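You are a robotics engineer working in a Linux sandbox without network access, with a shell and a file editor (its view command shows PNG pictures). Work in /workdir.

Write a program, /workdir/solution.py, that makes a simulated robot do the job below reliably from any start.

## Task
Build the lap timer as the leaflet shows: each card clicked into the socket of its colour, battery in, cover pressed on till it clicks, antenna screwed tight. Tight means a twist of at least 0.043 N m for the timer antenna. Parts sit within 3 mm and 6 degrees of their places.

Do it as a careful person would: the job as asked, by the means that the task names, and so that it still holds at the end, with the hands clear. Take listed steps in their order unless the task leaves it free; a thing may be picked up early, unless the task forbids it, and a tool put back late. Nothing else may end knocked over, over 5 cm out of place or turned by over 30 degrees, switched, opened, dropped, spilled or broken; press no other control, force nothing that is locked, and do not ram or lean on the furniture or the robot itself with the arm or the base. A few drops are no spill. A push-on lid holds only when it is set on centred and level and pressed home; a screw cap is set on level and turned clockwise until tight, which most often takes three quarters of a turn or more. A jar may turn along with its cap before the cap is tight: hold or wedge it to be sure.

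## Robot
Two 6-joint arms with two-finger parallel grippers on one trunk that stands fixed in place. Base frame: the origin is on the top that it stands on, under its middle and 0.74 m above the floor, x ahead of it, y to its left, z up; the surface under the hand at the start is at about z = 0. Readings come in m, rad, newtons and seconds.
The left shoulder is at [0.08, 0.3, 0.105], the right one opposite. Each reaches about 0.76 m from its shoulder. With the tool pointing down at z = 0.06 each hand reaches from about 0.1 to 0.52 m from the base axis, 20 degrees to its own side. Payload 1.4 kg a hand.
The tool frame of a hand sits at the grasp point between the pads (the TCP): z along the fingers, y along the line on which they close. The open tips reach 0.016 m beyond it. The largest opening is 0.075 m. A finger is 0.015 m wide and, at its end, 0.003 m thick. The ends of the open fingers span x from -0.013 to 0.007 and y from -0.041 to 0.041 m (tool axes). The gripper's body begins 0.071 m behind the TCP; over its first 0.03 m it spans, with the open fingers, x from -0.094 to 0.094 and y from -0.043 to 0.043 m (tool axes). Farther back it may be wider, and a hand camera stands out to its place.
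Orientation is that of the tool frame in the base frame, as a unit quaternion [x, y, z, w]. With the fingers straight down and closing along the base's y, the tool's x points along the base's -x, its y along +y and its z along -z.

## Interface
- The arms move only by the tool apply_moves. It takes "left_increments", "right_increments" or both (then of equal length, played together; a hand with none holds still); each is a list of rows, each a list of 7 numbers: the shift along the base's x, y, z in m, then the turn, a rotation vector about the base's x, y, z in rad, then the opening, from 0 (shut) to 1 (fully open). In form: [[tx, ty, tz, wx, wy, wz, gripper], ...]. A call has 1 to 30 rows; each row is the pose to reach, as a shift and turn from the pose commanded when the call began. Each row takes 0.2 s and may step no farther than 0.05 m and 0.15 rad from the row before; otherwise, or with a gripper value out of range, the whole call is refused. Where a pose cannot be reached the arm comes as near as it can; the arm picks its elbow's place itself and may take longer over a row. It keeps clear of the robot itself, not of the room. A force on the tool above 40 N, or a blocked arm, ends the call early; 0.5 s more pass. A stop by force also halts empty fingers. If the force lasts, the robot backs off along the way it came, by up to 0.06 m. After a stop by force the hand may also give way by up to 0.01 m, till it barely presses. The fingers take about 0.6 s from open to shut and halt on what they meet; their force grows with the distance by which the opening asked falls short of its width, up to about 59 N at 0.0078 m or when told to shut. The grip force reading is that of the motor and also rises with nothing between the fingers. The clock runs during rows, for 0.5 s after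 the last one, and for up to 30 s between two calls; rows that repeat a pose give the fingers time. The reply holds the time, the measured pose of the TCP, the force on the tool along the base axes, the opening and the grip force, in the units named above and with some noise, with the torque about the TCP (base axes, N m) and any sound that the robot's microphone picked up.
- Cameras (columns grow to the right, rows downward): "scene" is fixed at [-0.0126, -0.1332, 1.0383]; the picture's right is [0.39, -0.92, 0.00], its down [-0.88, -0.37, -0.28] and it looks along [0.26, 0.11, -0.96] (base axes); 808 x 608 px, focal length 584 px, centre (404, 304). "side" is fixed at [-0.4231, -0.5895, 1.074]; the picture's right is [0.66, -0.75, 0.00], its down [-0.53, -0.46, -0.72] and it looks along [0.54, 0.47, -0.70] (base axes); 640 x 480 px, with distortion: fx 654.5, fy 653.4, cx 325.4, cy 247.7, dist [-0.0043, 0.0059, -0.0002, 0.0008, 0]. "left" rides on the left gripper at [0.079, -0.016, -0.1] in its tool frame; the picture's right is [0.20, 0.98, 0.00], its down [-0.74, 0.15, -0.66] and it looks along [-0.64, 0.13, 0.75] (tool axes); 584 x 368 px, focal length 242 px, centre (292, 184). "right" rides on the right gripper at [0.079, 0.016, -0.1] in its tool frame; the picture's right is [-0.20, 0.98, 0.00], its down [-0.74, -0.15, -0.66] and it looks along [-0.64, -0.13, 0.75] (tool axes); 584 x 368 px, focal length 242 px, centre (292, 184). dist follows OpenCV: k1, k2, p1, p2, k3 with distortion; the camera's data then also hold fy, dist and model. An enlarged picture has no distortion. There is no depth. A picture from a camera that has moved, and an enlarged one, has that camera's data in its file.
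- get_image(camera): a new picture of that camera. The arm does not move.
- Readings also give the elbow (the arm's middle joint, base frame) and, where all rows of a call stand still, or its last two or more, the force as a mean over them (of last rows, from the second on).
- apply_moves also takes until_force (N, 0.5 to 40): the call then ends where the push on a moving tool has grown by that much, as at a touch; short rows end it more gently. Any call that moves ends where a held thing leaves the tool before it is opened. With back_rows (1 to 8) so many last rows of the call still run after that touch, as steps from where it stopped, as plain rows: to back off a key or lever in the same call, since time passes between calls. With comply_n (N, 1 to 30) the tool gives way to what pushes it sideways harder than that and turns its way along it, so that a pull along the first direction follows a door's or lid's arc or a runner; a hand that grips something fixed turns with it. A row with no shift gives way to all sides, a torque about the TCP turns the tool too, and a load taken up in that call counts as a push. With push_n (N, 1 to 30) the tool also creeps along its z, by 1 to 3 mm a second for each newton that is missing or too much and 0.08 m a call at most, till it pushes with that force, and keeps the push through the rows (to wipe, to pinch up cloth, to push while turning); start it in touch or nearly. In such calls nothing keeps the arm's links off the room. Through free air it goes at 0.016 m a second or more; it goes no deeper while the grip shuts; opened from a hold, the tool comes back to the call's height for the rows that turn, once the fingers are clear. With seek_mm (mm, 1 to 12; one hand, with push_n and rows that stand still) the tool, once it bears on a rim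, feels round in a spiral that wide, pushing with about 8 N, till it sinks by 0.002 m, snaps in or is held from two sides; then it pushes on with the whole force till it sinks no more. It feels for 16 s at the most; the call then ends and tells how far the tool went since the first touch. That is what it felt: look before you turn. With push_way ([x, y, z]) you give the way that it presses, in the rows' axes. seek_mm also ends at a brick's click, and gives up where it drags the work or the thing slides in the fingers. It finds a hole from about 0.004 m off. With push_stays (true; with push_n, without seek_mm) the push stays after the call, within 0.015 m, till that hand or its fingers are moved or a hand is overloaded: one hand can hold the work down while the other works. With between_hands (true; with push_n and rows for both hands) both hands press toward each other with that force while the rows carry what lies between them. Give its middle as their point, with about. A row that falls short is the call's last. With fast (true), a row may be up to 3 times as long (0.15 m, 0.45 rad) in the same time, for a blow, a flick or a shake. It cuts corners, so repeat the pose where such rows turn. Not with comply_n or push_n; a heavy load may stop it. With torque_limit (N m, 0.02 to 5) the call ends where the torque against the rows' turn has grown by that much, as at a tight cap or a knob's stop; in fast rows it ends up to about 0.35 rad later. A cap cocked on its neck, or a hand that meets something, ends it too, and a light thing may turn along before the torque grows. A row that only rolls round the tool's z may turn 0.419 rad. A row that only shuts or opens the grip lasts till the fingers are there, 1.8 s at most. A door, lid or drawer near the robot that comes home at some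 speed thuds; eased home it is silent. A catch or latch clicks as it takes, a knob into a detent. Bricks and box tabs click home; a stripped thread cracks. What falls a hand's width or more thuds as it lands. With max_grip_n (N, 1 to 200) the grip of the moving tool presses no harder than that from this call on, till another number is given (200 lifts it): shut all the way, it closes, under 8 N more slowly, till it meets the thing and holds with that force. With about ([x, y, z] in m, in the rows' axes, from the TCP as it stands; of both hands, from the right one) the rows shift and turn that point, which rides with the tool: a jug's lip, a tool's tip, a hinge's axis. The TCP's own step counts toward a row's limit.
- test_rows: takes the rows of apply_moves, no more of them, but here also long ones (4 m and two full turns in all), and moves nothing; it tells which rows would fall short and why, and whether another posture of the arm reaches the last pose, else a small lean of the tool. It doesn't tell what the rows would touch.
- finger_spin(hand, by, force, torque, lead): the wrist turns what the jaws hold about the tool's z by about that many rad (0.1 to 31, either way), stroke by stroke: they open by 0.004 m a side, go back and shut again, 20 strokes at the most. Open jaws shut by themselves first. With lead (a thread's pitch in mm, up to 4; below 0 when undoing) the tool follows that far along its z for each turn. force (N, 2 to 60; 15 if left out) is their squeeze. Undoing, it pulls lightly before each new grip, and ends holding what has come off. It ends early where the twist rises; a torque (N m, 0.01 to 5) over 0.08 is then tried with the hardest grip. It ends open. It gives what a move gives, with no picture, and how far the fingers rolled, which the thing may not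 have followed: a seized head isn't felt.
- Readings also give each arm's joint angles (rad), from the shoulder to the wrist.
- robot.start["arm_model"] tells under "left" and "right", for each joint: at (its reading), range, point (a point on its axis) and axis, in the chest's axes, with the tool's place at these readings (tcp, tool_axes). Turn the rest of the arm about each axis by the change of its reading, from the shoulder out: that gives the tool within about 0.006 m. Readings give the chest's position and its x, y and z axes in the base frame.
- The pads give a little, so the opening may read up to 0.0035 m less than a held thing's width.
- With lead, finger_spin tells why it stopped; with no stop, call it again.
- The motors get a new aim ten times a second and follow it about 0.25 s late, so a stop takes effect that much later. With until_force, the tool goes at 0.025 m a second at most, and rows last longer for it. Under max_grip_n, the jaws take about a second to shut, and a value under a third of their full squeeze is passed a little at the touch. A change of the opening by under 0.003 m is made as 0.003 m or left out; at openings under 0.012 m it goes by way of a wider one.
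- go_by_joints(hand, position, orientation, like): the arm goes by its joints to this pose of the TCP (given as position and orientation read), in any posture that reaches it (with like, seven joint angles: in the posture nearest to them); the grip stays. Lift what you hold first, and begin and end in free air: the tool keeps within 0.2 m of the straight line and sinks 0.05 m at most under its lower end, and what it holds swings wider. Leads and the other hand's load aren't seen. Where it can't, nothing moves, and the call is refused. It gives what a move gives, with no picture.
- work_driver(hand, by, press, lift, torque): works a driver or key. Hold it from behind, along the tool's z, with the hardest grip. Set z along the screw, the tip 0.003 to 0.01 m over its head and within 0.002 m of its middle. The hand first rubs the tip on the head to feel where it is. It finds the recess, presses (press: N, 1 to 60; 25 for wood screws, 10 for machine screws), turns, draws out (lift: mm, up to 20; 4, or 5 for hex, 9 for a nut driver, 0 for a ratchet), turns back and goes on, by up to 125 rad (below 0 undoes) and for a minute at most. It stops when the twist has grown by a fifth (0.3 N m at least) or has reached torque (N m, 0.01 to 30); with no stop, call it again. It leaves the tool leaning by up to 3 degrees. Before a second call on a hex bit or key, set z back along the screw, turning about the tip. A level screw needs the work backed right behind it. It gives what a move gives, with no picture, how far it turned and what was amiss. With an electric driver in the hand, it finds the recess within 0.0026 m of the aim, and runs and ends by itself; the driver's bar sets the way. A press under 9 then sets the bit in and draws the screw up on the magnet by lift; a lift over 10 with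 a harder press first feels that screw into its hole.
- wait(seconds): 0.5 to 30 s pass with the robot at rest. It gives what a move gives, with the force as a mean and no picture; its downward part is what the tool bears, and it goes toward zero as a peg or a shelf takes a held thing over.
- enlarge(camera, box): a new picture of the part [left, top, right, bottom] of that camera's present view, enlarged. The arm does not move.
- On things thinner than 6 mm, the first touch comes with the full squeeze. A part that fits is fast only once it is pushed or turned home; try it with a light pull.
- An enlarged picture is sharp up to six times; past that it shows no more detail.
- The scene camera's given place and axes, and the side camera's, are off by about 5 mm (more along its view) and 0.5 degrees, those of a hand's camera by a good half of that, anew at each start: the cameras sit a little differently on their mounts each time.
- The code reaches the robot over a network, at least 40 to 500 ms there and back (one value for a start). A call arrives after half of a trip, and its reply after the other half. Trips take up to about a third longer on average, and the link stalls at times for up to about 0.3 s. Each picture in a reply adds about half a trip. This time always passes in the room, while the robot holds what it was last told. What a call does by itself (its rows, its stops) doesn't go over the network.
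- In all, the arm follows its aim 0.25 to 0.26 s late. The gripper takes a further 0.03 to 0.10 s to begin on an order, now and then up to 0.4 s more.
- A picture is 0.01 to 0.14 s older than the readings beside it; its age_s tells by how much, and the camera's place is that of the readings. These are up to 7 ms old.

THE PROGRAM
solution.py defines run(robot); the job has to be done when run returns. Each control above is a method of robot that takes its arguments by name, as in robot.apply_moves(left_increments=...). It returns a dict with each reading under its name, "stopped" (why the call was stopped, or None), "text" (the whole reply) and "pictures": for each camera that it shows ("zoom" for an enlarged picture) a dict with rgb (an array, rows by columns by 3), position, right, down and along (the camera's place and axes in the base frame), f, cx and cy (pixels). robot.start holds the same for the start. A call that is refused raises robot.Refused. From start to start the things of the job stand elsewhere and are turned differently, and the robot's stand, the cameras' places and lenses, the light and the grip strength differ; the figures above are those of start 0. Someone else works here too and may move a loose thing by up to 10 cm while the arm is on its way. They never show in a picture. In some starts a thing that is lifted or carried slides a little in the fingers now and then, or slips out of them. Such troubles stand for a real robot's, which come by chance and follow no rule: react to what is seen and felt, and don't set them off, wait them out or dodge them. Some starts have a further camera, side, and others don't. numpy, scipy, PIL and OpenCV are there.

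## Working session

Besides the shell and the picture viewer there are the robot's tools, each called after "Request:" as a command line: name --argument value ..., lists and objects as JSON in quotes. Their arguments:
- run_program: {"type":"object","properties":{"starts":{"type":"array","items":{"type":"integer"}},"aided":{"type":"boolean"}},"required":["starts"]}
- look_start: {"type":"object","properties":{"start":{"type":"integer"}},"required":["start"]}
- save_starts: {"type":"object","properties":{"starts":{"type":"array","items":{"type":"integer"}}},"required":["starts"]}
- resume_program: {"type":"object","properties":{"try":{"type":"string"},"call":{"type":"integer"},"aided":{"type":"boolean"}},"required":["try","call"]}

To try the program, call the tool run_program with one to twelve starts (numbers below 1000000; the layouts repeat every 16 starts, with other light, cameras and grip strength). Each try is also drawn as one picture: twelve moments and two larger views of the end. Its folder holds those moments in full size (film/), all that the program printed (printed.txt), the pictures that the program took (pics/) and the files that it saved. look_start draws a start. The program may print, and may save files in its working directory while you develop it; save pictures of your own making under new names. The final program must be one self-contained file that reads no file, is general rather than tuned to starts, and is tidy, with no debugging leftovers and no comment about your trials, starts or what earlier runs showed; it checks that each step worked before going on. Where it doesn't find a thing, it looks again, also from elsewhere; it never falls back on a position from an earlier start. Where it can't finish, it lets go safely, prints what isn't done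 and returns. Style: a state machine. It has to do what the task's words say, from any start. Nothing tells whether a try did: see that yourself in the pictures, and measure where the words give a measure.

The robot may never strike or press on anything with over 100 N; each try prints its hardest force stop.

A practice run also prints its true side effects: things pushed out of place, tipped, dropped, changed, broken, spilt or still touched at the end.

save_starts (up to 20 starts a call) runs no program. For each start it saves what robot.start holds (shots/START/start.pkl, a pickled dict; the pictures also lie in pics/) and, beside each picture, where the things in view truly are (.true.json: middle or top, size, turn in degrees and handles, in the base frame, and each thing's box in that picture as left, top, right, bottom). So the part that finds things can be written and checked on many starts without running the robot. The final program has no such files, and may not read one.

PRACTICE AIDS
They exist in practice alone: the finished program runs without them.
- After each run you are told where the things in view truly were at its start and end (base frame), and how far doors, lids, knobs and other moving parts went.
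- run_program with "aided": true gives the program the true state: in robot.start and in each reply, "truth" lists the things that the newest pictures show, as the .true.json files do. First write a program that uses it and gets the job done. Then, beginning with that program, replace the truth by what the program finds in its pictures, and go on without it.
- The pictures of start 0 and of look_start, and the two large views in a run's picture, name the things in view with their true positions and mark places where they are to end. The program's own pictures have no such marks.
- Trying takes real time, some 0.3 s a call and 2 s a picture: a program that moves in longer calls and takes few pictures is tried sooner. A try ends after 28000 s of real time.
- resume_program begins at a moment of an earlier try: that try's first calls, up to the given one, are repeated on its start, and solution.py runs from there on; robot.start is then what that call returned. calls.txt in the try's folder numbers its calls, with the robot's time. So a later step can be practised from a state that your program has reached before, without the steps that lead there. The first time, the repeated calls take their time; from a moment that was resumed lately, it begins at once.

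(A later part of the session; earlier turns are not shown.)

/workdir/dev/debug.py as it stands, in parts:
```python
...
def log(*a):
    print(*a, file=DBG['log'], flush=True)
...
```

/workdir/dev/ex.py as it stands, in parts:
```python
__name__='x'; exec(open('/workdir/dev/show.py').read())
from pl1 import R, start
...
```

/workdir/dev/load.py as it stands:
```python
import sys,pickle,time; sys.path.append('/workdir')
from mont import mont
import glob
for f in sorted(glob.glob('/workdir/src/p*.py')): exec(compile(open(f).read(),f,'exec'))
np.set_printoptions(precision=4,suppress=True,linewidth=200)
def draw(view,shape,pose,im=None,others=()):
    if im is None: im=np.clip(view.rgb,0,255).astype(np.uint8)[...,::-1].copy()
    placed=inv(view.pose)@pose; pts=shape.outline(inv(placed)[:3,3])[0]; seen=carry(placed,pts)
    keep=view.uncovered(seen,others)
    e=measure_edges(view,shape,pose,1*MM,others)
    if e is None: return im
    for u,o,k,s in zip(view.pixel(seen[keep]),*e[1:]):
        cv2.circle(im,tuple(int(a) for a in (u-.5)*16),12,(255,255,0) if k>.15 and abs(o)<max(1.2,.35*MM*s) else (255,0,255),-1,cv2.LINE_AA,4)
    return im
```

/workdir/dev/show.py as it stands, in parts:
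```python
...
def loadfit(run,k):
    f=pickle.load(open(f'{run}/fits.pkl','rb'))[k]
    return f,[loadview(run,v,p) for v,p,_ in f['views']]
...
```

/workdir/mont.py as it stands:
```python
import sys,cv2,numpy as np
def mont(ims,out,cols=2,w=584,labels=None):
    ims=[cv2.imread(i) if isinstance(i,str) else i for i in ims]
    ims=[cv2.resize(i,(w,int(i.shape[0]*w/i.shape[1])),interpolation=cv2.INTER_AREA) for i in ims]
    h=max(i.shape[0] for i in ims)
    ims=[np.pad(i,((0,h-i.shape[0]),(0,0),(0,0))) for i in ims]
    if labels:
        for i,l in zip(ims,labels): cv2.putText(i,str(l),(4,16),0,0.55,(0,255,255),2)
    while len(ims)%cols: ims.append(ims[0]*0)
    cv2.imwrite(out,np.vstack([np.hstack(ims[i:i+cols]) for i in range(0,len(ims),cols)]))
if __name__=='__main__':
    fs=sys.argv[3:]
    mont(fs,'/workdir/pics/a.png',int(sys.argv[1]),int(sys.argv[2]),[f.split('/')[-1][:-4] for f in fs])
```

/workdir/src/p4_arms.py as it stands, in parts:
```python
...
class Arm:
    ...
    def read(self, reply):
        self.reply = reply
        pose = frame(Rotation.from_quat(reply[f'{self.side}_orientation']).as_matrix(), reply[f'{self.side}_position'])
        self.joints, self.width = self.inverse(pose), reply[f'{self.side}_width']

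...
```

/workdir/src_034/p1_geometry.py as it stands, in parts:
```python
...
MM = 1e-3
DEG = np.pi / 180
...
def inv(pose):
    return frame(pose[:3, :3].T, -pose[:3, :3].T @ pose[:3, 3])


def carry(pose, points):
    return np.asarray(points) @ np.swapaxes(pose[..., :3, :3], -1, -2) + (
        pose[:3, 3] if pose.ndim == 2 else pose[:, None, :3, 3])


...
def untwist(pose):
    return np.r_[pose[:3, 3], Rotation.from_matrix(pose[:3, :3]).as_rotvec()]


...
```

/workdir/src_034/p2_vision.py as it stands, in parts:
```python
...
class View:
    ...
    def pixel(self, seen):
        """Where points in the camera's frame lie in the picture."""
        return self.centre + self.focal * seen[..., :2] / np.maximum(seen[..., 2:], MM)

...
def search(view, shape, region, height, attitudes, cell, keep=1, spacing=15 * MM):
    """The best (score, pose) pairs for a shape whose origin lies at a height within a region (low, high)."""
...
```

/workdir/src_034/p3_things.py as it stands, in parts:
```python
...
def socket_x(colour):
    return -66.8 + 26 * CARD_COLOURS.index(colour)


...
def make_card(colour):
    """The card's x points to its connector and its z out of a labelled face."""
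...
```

View /workdir/pics/a.png

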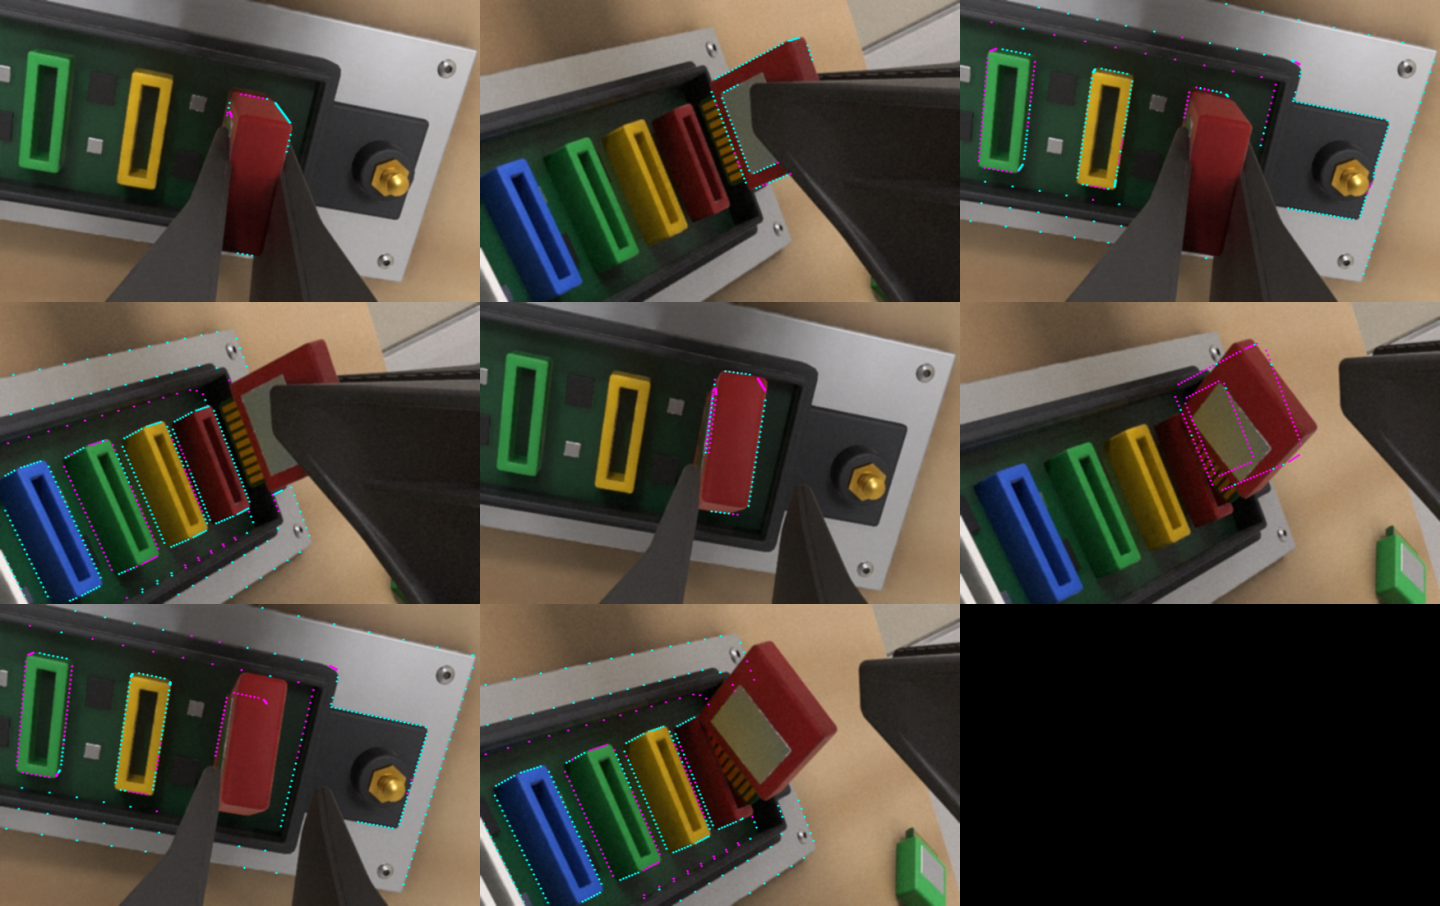

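```bash
cd /workdir && cat > dev/presses.py <<'E'
import re,glob,sys,numpy as np
rows=[]
for f in sorted(glob.glob('runs/0[23]*/log.txt')):
    run=f.split('/')[1]
    if int(run[:3])<int(sys.argv[1]): continue
    cur=None
    for l in open(f):
        m=re.match(r'PRESS (\w+) card',l)
        if m: cur=dict(run=run,c=m[1],pushed=[]); rows.append(cur); continue
        if re.match(r'(PRESS|CHOOSE|ALIGN|FIND|APPROACH)',l): cur=None
        if cur is None: continue
        v=re.search(r'\[([^\]]*)\]',l)
        if l.startswith('   down'): cur['down']=np.array(v[1].split(),float)
        if l.startswith('   pushed'): cur['pushed'].append(np.array(v[1].split(),float))
        if l.startswith('   eased'): cur['eased']=np.array(v[1].split(),float)
        if l.startswith('   check'): cur['check']=np.array(v[1].split(),float); cur['q']=float(l.split()[1])
        if 'snap' in l: cur['snap']=1
np.set_printoptions(precision=2,suppress=True,linewidth=200)
print(len(rows))
for c in 'red yellow green blue white'.split():
    r=[x for x in rows if x['c']==c and 'eased' in x and 'check' in x and x.get('snap')]
    print(c,len(r))
    for k in ('down','eased','check'):
        a=np.array([x[k] for x in r]); print('  ',k,np.median(a,0),a.std(0))
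for x in rows:
    if 'down' in x and (x['down'][0]<-6.2 or not x.get('snap') or len(x['pushed'])>1): print(x['run'],x['c'],x['down'],len(x['pushed']),x.get('snap'),x.get('eased'),x.get('check'))
E
python3 dev/presses.py 24
```

```text
232
red 47
   down [-4.6  0.1 -0.2  0.   0.   0.1] [0.42 0.54 0.36 0.16 0.14 0.18]
   eased [ 0.4 -0.3 -0.1  0.   0.   0.1] [0.39 0.35 0.43 0.18 0.19 0.29]
   check [ 0.5 -0.3 -0.1  0.2 -0.5 -0.1] [0.13 0.26 0.1  0.35 0.21 0.26]
yellow 47
   down [-4.6 -0.1  0.1  0.   0.   0.1] [0.36 0.71 0.41 0.13 0.14 0.23]
   eased [ 0.3 -0.3  0.1  0.  -0.1  0.2] [0.29 0.32 0.49 0.11 0.2  0.31]
   check [ 0.4 -0.4  0.   0.1 -0.3  0. ] [0.09 0.28 0.15 0.33 0.53 0.16]
green 46
   down [-4.7  0.   0.   0.   0.   0.1] [0.37 0.51 0.4  0.14 0.13 0.17]
   eased [ 0.3 -0.4  0.   0.  -0.2  0.1] [0.28 0.31 0.36 0.12 0.26 0.24]
   check [ 0.4  -0.35 -0.1   0.1  -0.3   0.  ] [0.11 0.27 0.23 0.34 1.29 0.23]
blue 43
   down [-4.6 -0.1  0.   0.   0.   0. ] [0.4  0.5  0.43 0.12 0.13 0.16]
   eased [ 0.2 -0.4 -0.1  0.  -0.3  0.2] [0.32 0.39 0.42 0.15 0.33 0.24]
   check [ 0.4 -0.4  0.  -0.2 -0.3  0. ] [0.12 0.23 0.31 0.36 0.93 0.32]
white 42
   down [-4.6   0.15  0.25  0.    0.    0.1 ] [0.38 0.49 0.45 0.14 0.13 0.16]
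   eased [ 0.4  -0.3   0.1  -0.1  -0.55  0.2 ] [0.31 0.3  0.4  0.14 0.43 0.24]
   check [ 0.6  -0.2   0.1   0.3  -1.05 -0.1 ] [0.18 0.28 0.26 0.27 0.62 0.17]
025_start2 red [-6.6 -0.7 -0.2  0.   0.1 -0.3] 3 None [-19.3  -3.5   0.2  -0.2   0.8  -6.6] None
026_start34 red [-8.8  0.2 -0.6 -0.1  0.2  0.2] 3 None [-8.2 -1.5 -3.2  0.7  0.8 -3.1] None
027_start18 red [-7.8 -0.6  1.2 -0.2 -0.1 -0.2] 3 None [-21.5   0.1   0.5  -1.7   0.2  -6.3] None
027_start18 red [-6.2 -1.   1.5  0.  -0.2 -0.4] 3 None [-19.3  -1.6   0.1  -2.7   0.5  -6.5] None
027_start18 red [-5.  -0.7  0.4 -0.2 -0.2 -0.1] 2 1 [-0.4 -1.1  0.4 -0.3 -0.3 -0.8] [ 0.2 -0.7  0.4  0.2 -0.4 -0.4]
034_start50 red [-7.1 -1.1 -0.7 -0.7  0.6 -0.1] 3 None [-6.3  0.2 -0.  -0.9  1.   0.7] None
034_start50 red [-6.8  0.   0.2 -0.3  0.2  0.2] 3 None [-5.5  1.   0.  -0.5  0.5  0.9] None
034_start50 red [-7.1  0.4 -0.3 -0.1  0.2  0.2] 3 None [-5.4  1.1  0.1 -0.8  1.   1.1] [-0.5 -6.8 -1.  -3.9  2.9 -0.8]
```

```bash
cd /workdir && cat dev/show.py dev/rs.py; ls runs | tail -60 | tr '\n' ' '
```

```text
# usage: show.py run fit#... : draws fits on their views
exec(open('/workdir/dev/load.py').read())
SH={t.name:t.shape for t in [make_timer(),make_holder(),make_battery(),make_cover(),make_antenna()]+[make_card(c) for c in CARD_COLOURS]}
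def loadview(run,vid,pose=None):
    d=pickle.load(open(f'{run}/v{vid:03d}.pkl','rb')); pic=dict(d['pic'],rgb=cv2.imread(f'{run}/v{vid:03d}.png')[...,::-1])
    scr=[]
    if d['screens']:
        for p,m in d['screens']:
            w=min(d['hands'],key=lambda h:apart(inv(d['pose'])@h[1],p)[0])[0]; scr.append((hand_shape(w),p,m))
    return View(pic,d['gains'],d['pose'] if pose is None else pose,scr,d.get('balls',np.zeros((0,4))))
def loadfit(run,k):
    f=pickle.load(open(f'{run}/fits.pkl','rb'))[k]
    return f,[loadview(run,v,p) for v,p,_ in f['views']]
if __name__=='__main__':
    run=glob.glob('/workdir/runs/*'+sys.argv[1])[-1]; ims=[]
    for k in sys.argv[2:]:
        if k[0]=='v': ims.append(cv2.imread(f'{run}/v{int(k[1:]):03d}.png')); continue
        f,views=loadfit(run,int(k))
        for v in views: ims.append(draw(v,SH[f['name']],f['result'][0],others=[(SH[n],p) for n,p in f['others']]))
    mont(ims,'/workdir/pics/a.png',min(len(ims),2) if len(ims)<5 else 3,584 if len(ims)<5 else 480)
# offline restore of a saved state
from pl1 import *
import types
def restored(path):
    src=open('/workdir/dev/debug.py').read(); a=src.index('def restore'); b=src.index('class Counting'); exec(src[a:b],globals())
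    r=R(); r.start=pickle.load(open(os.path.dirname(path)+'/first.pkl','rb')); job=Job(r); restore(job,path); return job
020_start7 020_start9 021_start9 022_start9 023_start2 024_start2 025_start14 025_start16 025_start17 025_start2 025_start21 025_start22 025_start23 025_start26 025_start28 025_start3 025_start31 025_start8 026_start19 026_start32 026_start33 026_start34 026_start36 026_start37 026_start38 026_start39 026_start41 026_start43 026_start45 026_start47 027_start18 027_start19 027_start24 027_start25 027_start27 027_start3 027_start30 027_start35 027_start39 027_start40 027_start47 027_start49 028_start3 029_start3 030_start3 031_start3 032_start3 033_start3 034_start48 034_start50 034_start51 034_start52 034_start53 034_start54 034_start55 034_start58 034_start60 034_start61 034_start62 034_start63 
```

```bash
cd /workdir && cat dev/load.py | head -40; cat > dev/t50.py <<'E'
exec(open('/workdir/dev/show.py').read().split("if __name__")[0])
run='/workdir/runs/'+sys.argv[1]; ims=[]
f,views=loadfit(run,int(sys.argv[2])); card=f['result'][0]; timer=f['others'][0][1]
seat=timer@make_card('red').seats[0]
print((untwist(inv(seat)@card)/np.repeat([MM,DEG],3)).round(2))
for v in views:
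    print('cam in timer',(inv(timer)@v.pose)[:3,3]*1000)
    c=v.pixel(carry(inv(v.pose),[seat[:3,3]]))[0]; S=4; h=90
    x0,y0=int(c[0]-h),int(c[1]-h)
    im=cv2.warpAffine(np.clip(v.rgb*1.5,0,255).astype(np.uint8)[...,::-1],np.float32([[S,0,-S*x0+S/2],[0,S,-S*y0+S/2]]),(2*h*S,2*h*S),flags=cv2.INTER_CUBIC)
    def line(pose,pts,col):
        p=(v.pixel(carry(inv(v.pose)@pose,np.array(pts)*MM))-(x0,y0))*S
        cv2.polylines(im,[(p*16).astype(np.int32)],True,col,1,cv2.LINE_AA,4)
    for col in ('red','yellow'):
        x=socket_x(col); line(timer,[(x-5.1,-15.1,20.6),(x+5.1,-15.1,20.6),(x+5.1,15.1,20.6),(x-5.1,15.1,20.6)],(255,255,0))
        line(timer,[(x-2,-12,20.6),(x+2,-12,20.6),(x+2,12,20.6),(x-2,12,20.6)],(0,255,0))
    for z in (-5.5,5.5): line(card,[(-13.5,-15,z),(13.5,-15,z),(13.5,15,z),(-13.5,15,z)],(255,0,255))
    for z in (-2,2): line(card,[(13.5,-12,z),(20.9,-12,z),(20.9,12,z),(13.5,12,z)],(255,255,255))
    ims.append(im)
cv2.imwrite('/workdir/pics/a.png',np.hstack(ims))
E
python3 dev/t50.py 034_start50 54
```

```text
import sys,pickle,time; sys.path.append('/workdir')
from mont import mont
import glob
for f in sorted(glob.glob('/workdir/src/p*.py')): exec(compile(open(f).read(),f,'exec'))
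np.set_printoptions(precision=4,suppress=True,linewidth=200)
def draw(view,shape,pose,im=None,others=()):
    if im is None: im=np.clip(view.rgb,0,255).astype(np.uint8)[...,::-1].copy()
    placed=inv(view.pose)@pose; pts=shape.outline(inv(placed)[:3,3])[0]; seen=carry(placed,pts)
    keep=view.uncovered(seen,others)
    e=measure_edges(view,shape,pose,1*MM,others)
    if e is None: return im
    for u,o,k,s in zip(view.pixel(seen[keep]),*e[1:]):
        cv2.circle(im,tuple(int(a) for a in (u-.5)*16),12,(255,255,0) if k>.15 and abs(o)<max(1.2,.35*MM*s) else (255,0,255),-1,cv2.LINE_AA,4)
    return im
[-13.48  -1.77   1.19  -0.52  -0.01  -0.52]
cam in timer [-45.6039 -36.9642 181.4114]
cam in timer [181.5292   5.3945 173.0653]
```

View /workdir/pics/a.png

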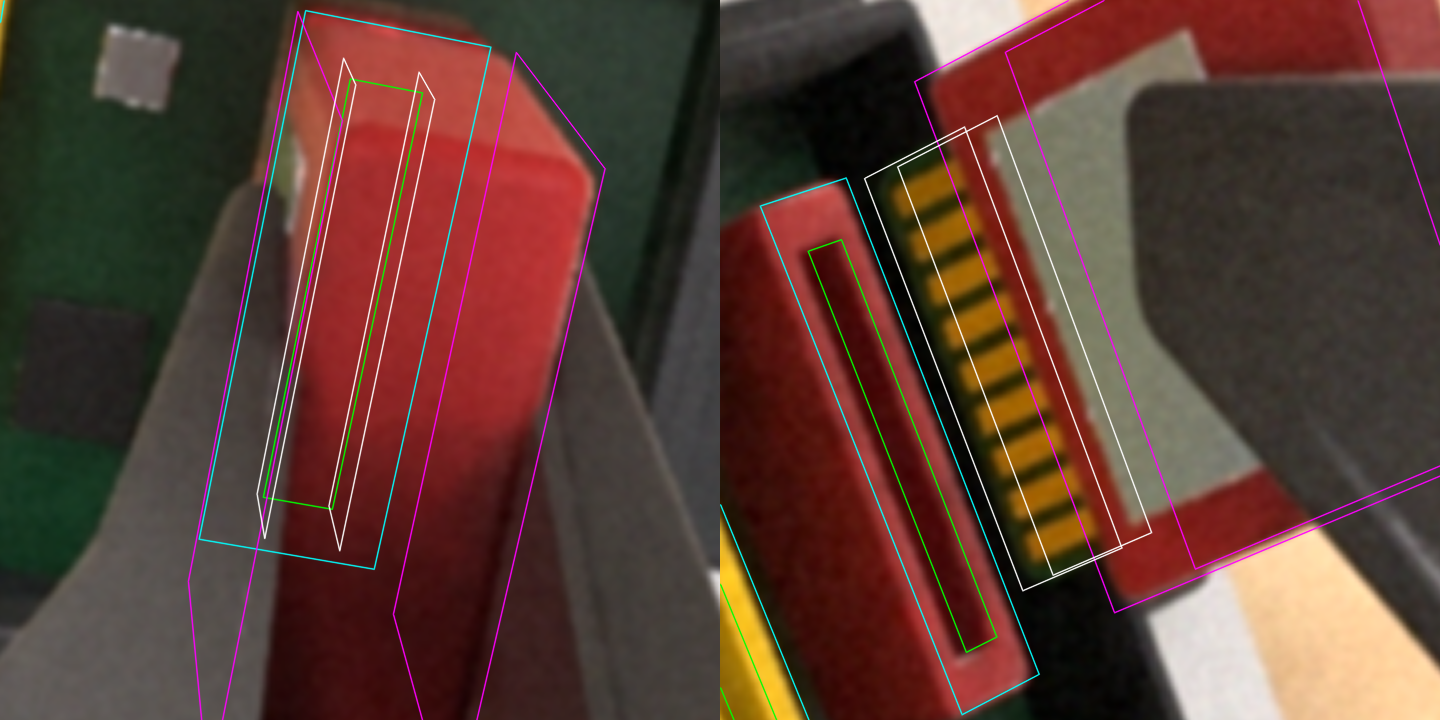

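```bash
cd /workdir && cat > dev/presses2.py <<'E'
import re,glob,sys,numpy as np
rows=[]
for f in sorted(glob.glob('runs/0[23]*/log.txt')):
    run=f.split('/')[1]
    if int(run[:3])<int(sys.argv[1]): continue
    cur=None
    for l in open(f):
        m=re.match(r'(?:PRESS|SET_ON) (battery|cover|antenna)',l)
        if m: cur=dict(run=run,c=m[1],pushed=[]); rows.append(cur); continue
        if re.match(r'(PRESS|CHOOSE|ALIGN|FIND|APPROACH)',l): cur=None
        if cur is None: continue
        v=re.search(r'\[([^\]]*)\]',l)
        if l.startswith('   tucked'): cur['tucked']=np.array(v[1].split(),float)
        if l.startswith('   down'): cur['down']=np.array(v[1].split(),float)
        if l.startswith('   pushed'): cur['pushed'].append(np.array(v[1].split(),float))
        if l.startswith('   eased'): cur['eased']=np.array(v[1].split(),float)
        if l.startswith('   check'): cur['check']=np.array(v[1].split(),float); cur['q']=float(l.split()[1])
        if 'snap' in l: cur['snap']=1
np.set_printoptions(precision=2,suppress=True,linewidth=200)
for c in ('battery','cover','antenna'):
  for x in rows:
    if x['c']==c: print(x['run'],c[:3],'down',x.get('down',np.zeros(3))[:3],'pushed',[float(p[2]) for p in x['pushed']],'snap',x.get('snap'),'eased',x.get('eased',np.zeros(3))[2],'check %.2f'%x.get('q',0),x.get('check'))
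E
python3 dev/presses2.py 26 | cut -c1-150
```

```text
026_start19 bat down [-0.4  0.5  0.4] pushed [-0.5] snap None eased 0.2 check 0.76 [ 0.4 -0.7 -0.5  0.3  0.5 -0.2]
026_start32 bat down [-0.7 -0.5  0.2] pushed [-0.4] snap None eased 0.4 check 0.81 [-0.5 -0.3 -0.4 -0.  -0.8 -0.9]
026_start33 bat down [-0.8 -0.7  0.6] pushed [-0.4] snap None eased 0.7 check 0.82 [ 1.5  0.2  0.5 -0.1  0.5  0. ]
026_start34 bat down [-0.1  0.5 -0. ] pushed [-0.9] snap None eased 0.0 check 0.73 [-0.1 -0.2 -0.4 -0.3 -0.2 -0.3]
026_start36 bat down [0.9 0.8 0. ] pushed [-1.1] snap None eased -0.3 check 0.75 [-0.2 -0.5 -0.5  0.2 -0.5 -0.5]
026_start37 bat down [ 0.8  1.8 -0.3] pushed [-2.0] snap None eased -0.7 check 0.71 [-0.6  0.  -0.4 -0.4 -1.1 -0.7]
026_start38 bat down [-1.  -0.2  0.7] pushed [-0.3] snap None eased 0.9 check 0.80 [ 0.7 -0.3 -0.5  0.4  1.2 -0.7]
026_start39 bat down [-0.3 -0.9  8.1] pushed [] snap None eased 0.0 check 0.00 None
026_start39 bat down [-2.3  1.8  3.4] pushed [3.0, 2.7] snap None eased 3.8 check 0.00 None
026_start39 bat down [1.7 1.1 9.9] pushed [] snap None eased 0.0 check 0.00 None
026_start39 bat down [-2.4  1.4  2.9] pushed [2.5, 2.4] snap None eased 3.0 check 0.56 [ 0.1 -0.7  1.5 -0.1  0.7  2.3]
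026_start43 bat down [ 0.7 -0.1 -0.5] pushed [-1.2] snap None eased -0.7 check 0.75 [-0.3  0.4 -0.5  0.2 -0.4  0. ]
026_start45 bat down [-1.  -0.6 -0.2] pushed [-1.3] snap None eased -0.6 check 0.73 [ 0.   0.  -0.4 -0.2  0.7 -1. ]
026_start47 bat down [-0.  -0.7  1. ] pushed [-0.3] snap None eased 0.8 check 0.42 [ 0.3  0.9  1.6  0.3  0.7 -0.9]
027_start18 bat down [-0.9 -0.2  0.6] pushed [-0.4] snap None eased 0.3 check 0.78 [-0.2 -0.1 -0.4 -0.5 -1.  -0.9]
027_start24 bat down [-2.   0.2  0.4] pushed [-1.0] snap None eased 0.1 check 0.74 [ 0.5 -0.1 -0.4  0.4  0.8 -1.2]
027_start25 bat down [ 0.5 -0.6  7.8] pushed [] snap None eased 0.0 check 0.00 None
027_start25 bat down [-1.   0.7  0.6] pushed [-0.8] snap None eased 0.2 check 0.76 [ 0.  -0.1 -0.5 -0.5 -1.  -1.2]
027_start27 bat down [-0.8  0.2  0.2] pushed [-1.5] snap None eased -0.6 check 0.72 [ 0.7 -0.7 -0.5  0.3  0.6 -0.3]
027_start30 bat down [-1.1 -0.4  0.3] pushed [-0.8] snap None eased 0.0 check 0.81 [ 0.5 -0.5 -0.4 -0.2  0.3  0.2]
027_start39 bat down [0.7 1.  1.3] pushed [-0.1] snap None eased 0.9 check 0.80 [-0.4  0.4 -0.3 -0.1 -0.1 -0.4]
027_start40 bat down [0. 0. 0.] pushed [] snap None eased 0.0 check 0.00 None
027_start40 bat down [-1.1  0.3 -0.3] pushed [-1.1] snap None eased -0.1 check 0.75 [ 0.4  0.1 -0.4  0.5  0.9 -0.8]
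027_start47 bat down [0. 0. 0.] pushed [] snap None eased 0.0 check 0.00 None
027_start47 bat down [ 0.6 -0.5  0.3] pushed [-0.6] snap None eased 0.1 check 0.77 [ 0.7  0.2 -0.4  0.   0.   0.2]
027_start49 bat down [-1.6  0.2 -0.3] pushed [-1.3] snap None eased -0.6 check 0.74 [ 0.2 -0.2 -0.4 -0.3 -0.5 -0.7]
034_start50 bat down [-0.  -0.9  0.2] pushed [-1.1] snap None eased -0.2 check 0.82 [-0.6  0.4 -0.3 -0.5 -1.  -0.7]
034_start51 bat down [-0.1  0.2  1.2] pushed [-0.7] snap None eased -0.0 check 0.74 [ 0.8 -0.5 -0.5  0.3 -0.6 -0. ]
034_start53 bat down [1.8 0.8 1.2] pushed [-0.2] snap None eased 0.9 check 0.74 [-0.7  0.5 -0.5 -0.4 -1.2 -0.5]
034_start54 bat down [1.  1.3 8.6] pushed [] snap None eased 0.0 check 0.00 None
034_start54 bat down [0.9 0.8 0.3] pushed [-0.6] snap None eased 0.2 check 0.85 [-0.1 -0.3 -0.4  0.5 -0.7 -0.7]
034_start58 bat down [ 0.4 -0.7  0.6] pushed [-0.8] snap None eased -0.2 check 0.80 [-0.2 -0.1 -0.3  0.4  0.9 -1.1]
034_start60 bat down [-0.1 -0.1  8.2] pushed [] snap None eased 0.0 check 0.00 None
034_start60 bat down [ 0.2 -1.5  0.8] pushed [-0.2] snap None eased 1.1 check 0.73 [-0.2  0.3 -0.3  0.2 -0.9  0.5]
034_start61 bat down [-0.2 -0.1  0.2] pushed [-0.8] snap None eased 0.3 check 0.76 [ 0.1  0.  -0.4  0.   0.9 -1.5]
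034_start62 bat down [-0.1 -0.9  0.3] pushed [-0.8] snap None eased 0.4 check 0.77 [ 0.4  0.2 -0.5  0.1  0.4 -0.8]
034_start63 bat down [0.8 1.4 1.1] pushed [-0.2] snap None eased 0.1 check 0.78 [ 0.8 -0.5 -0.4 -0.5  0.2  0.2]
026_start19 cov down [0.9 0.7 0.3] pushed [-21.4, -24.7] snap None eased -20.9 check 0.63 [ 0.3 -0.8  0.5 -0.  -0.3  0.1]
026_start32 cov down [0.3 0.2 1.2] pushed [-1.1] snap 1 eased -0.0 check 0.86 [-1.3  0.9  0.6 -0.3  0.4 -0.1]
026_start33 cov down [-0.8 -0.7  1.8] pushed [-1.0] snap 1 eased -0.3 check 0.81 [-0.4  0.3  0.4  0.9  0.2 -0. ]
026_start34 cov down [-0.5 -1.   2. ] pushed [-1.0] snap 1 eased -0.1 check 0.76 [-0.3 -1.   0.4  0.4 -0.2  0.2]
026_start36 cov down [0.4 0.5 0.9] pushed [-2.2] snap 1 eased -1.2 check 0.81 [-0.4  0.1 -0.2  0.5  0.2 -0.1]
026_start37 cov down [-1.1 -0.8  0. ] pushed [-3.3] snap 1 eased -2.1 check 0.91 [-0.   0.2 -0.3  0.3  0.  -0. ]
026_start38 cov down [-0.8  0.6  0.3] pushed [-3.0] snap 1 eased -1.8 check 0.84 [ 0.2 -0.3 -0.5  0.7  0.1  0.4]
026_start43 cov down [1.3 0.2 1.1] pushed [-1.8] snap 1 eased -1.0 check 0.67 [ 0.6 -0.1 -0.4  0.1 -0.2  0.1]
026_start45 cov down [ 1.5 -0.9  2.8] pushed [1.5, -1.3] snap None eased 1.8 check 0.61 [ 0.8 -2.8  2.3  1.5 -0.2 -0.5]
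026_start45 cov down [0.4 0.9 1.5] pushed [-1.6] snap 1 eased -0.3 check 0.71 [-0.3  1.  -0.4 -0.1  0.1  0.1]
026_start47 cov down [ 1.  -1.6  0.5] pushed [-8.5, -34.9] snap 1 eased -33.0 check 0.67 [ 1.8 -1.2 -2.1 -0.1 -0.7 -0.2]
027_start18 cov down [ 0.2 -0.1  0.6] pushed [-1.9] snap 1 eased -0.5 check 0.77 [-0.1  0.2 -0.4  0.4 -0.2  0.1]
027_start24 cov down [ 1.3  0.6 -0.8] pushed [-4.5] snap 1 eased -3.6 check 0.85 [-0.3 -0.  -1.7  0.   0.3  0.3]
027_start25 cov down [1.  0.3 0.1] pushed [-3.6] snap 1 eased -1.8 check 0.75 [-0.2 -0.1 -0.2  0.8 -0.1  0.4]
027_start27 cov down [-0.9 -0.3  0.8] pushed [-2.5] snap 1 eased -1.5 check 0.64 [-0.1 -0.8 -0.3  0.3 -0.1 -0. ]
027_start30 cov down [1.6 0.9 0.7] pushed [-2.2] snap 1 eased -0.9 check 0.89 [ 0.3  0.5 -0.4 -0.  -0.2  0.3]
027_start39 cov down [-1.6 -0.9  0.6] pushed [-1.8] snap 1 eased -0.9 check 0.94 [ 0.2 -0.1 -0.4 -0.1 -0.3  0.1]
027_start40 cov down [1.7 1.1 3.8] pushed [-2.0] snap 1 eased -0.9 check 0.92 [ 0.7 -0.6  0.  -0.1 -0.5 -0.1]
027_start47 cov down [-0.2 -1.3  0.7] pushed [-1.6] snap 1 eased -0.8 check 0.58 [-0.9 -0.5  0.9  0.2  0.2  0.3]
027_start49 cov down [-1.2  0.8  0.5] pushed [-2.5] snap 1 eased -1.8 check 0.83 [ 0.2 -0.  -0.8  0.4 -0.5 -0.1]
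034_start50 cov down [ 1.4 -0.1  3.5] pushed [1.9, -1.2, -5.6] snap None eased -1.7 check 0.64 [ 3.4 -0.6  2.2  0.1  1.3  0.2]
034_start50 cov down [-0.2  0.7 -0.7] pushed [-5.1] snap 1 eased -4.1 check 0.81 [-0.2  0.4 -0.5  0.2  0.1 -0.5]
034_start51 cov down [-1.6  0.2  0.5] pushed [-1.9] snap 1 eased -1.4 check 0.90 [-0.6  0.4  0.1  0.4 -0.   0.1]
034_start53 cov down [-1.8  0.2  0.7] pushed [-2.2] snap 1 eased -1.0 check 0.70 [-0.5 -1.2  0.5  0.9 -0.3  0.1]
034_start54 cov down [ 1.2 -0.7  3.4] pushed [2.2, 0.6, -0.9] snap None eased 2.1 check 0.62 [-0.3 -2.5  2.7  2.5 -1.5 -0.7]
034_start54 cov down [ 0.1  1.4 -0.7] pushed [-3.6] snap 1 eased -2.4 check 0.64 [-0.2  1.6 -0.3 -0.2 -0.1  0.2]
034_start58 cov down [ 0.3 -0.3  1.2] pushed [-25.3, -26.7, -28.5] snap None eased -24.7 check 0.68 [-0.3 -0.4  1.   0.4 -0.1  0.1]
034_start60 cov down [1.1 1.3 1.4] pushed [-2.5] snap 1 eased -1.2 check 0.79 [ 0.5  1.4  0.3 -0.6  0.   0.2]
034_start61 cov down [-1.2  0.   0.4] pushed [-2.1] snap 1 eased -0.9 check 0.73 [-0.2 -0.4 -0.4 -0.6  0.2  0. ]
034_start62 cov down [-0.3  1.1  1.3] pushed [-2.0] snap 1 eased -0.7 check 0.84 [ 0.2  0.3 -0.2 -0.5 -0.1 -0.4]
034_start63 cov down [0.  1.1 1.1] pushed [-2.3] snap 1 eased -0.3 check 0.78 [-0.1  0.3 -0.4  0.1  0.2 -0.2]
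026_start19 ant down [0. 0. 0.] pushed [4.1] snap None eased 0.0 check 0.63 [-0.1 -0.2  1.2  1.1  0.3 -2. ]
026_start32 ant down [0. 0. 0.] pushed [3.4] snap None eased 0.0 check 0.63 [-0.2  0.4 -2.5 -0.7  0.1 -0.3]
026_start33 ant down [0. 0. 0.] pushed [2.8] snap None eased 0.0 check 0.00 None
026_start37 ant down [0. 0. 0.] pushed [2.5] snap None eased 0.0 check 0.57 [ 0.2  0.5 -1.   0.1 -0.3  3.8]
026_start38 ant down [0. 0. 0.] pushed [3.7] snap None eased 0.0 check 0.55 [-0.3  0.3 -0.2 -0.  -0.   1.2]
026_start43 ant down [0. 0. 0.] pushed [0.8] snap None eased 0.0 check 0.55 [ 0.7  0.1 -2.4  0.3  0.4  2.8]
026_start47 ant down [0. 0. 0.] pushed [4.7] snap None eased 0.0 check 0.50 [ 0.2 -0.3  1.8  0.6  1.  -1. ]
027_start18 ant down [0. 0. 0.] pushed [2.5] snap None eased 0.0 check 0.66 [-0.   0.3 -0.3  0.1  0.1  0.3]
027_start24 ant down [0. 0. 0.] pushed [1.6] snap None eased 0.0 check 0.64 [-0.5  0.6 -1.4  0.6 -0.1 -0.6]
027_start25 ant down [0. 0. 0.] pushed [2.9] snap None eased 0.0 check 0.60 [-0.1  0.3  0.1 -0.  -0.6  1.3]
027_start27 ant down [0. 0. 0.] pushed [2.0] snap None eased 0.0 check 0.60 [ 0.5  0.6 -0.8 -0.   0.5  1.7]
027_start30 ant down [0. 0. 0.] pushed [2.2] snap None eased 0.0 check 0.63 [ 0.3  0.  -0.  -1.6 -0.1  0.2]
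027_start39 ant down [0. 0. 0.] pushed [2.3] snap None eased 0.0 check 0.60 [-0.   0.2 -0.6  0.9 -0.2  0.9]
027_start40 ant down [0. 0. 0.] pushed [-0.1] snap None eased 0.0 check 0.65 [-0.8  0.4 -2.9 -0.3 -0.4 -0.6]
027_start47 ant down [0. 0. 0.] pushed [4.3] snap None eased 0.0 check 0.55 [-0.1 -0.2  1.1  0.7  0.5 -1.9]
027_start49 ant down [0. 0. 0.] pushed [3.1] snap None eased 0.0 check 0.54 [-0.5  0.3 -0.6  0.9 -0.2 -0. ]
034_start50 ant down [0. 0. 0.] pushed [2.8] snap None eased 0.0 check 0.57 [-0.   0.3 -1.5  0.1  0.1 -0.7]
034_start53 ant down [0. 0. 0.] pushed [7.2] snap None eased 0.0 check 0.00 None
034_start53 ant down [0. 0. 0.] pushed [1.5] snap None eased 0.0 check 0.57 [-0.1 -0.7 -2.   0.  -0.2 -0.7]
034_start58 ant down [0. 0. 0.] pushed [2.8] snap None eased 0.0 check 0.56 [ 0.1  0.4  0.1 -0.1 -0.3 -1.8]
034_start61 ant down [0. 0. 0.] pushed [2.4] snap None eased 0.0 check 0.53 [-0.8  0.4 -1.1 -0.6 -0.4 -0.2]
034_start63 ant down [0. 0. 0.] pushed [4.5] snap None eased 0.0 check 0.53 [ 0.1 -0.7  1.9  1.3  0.8  1.9]
```

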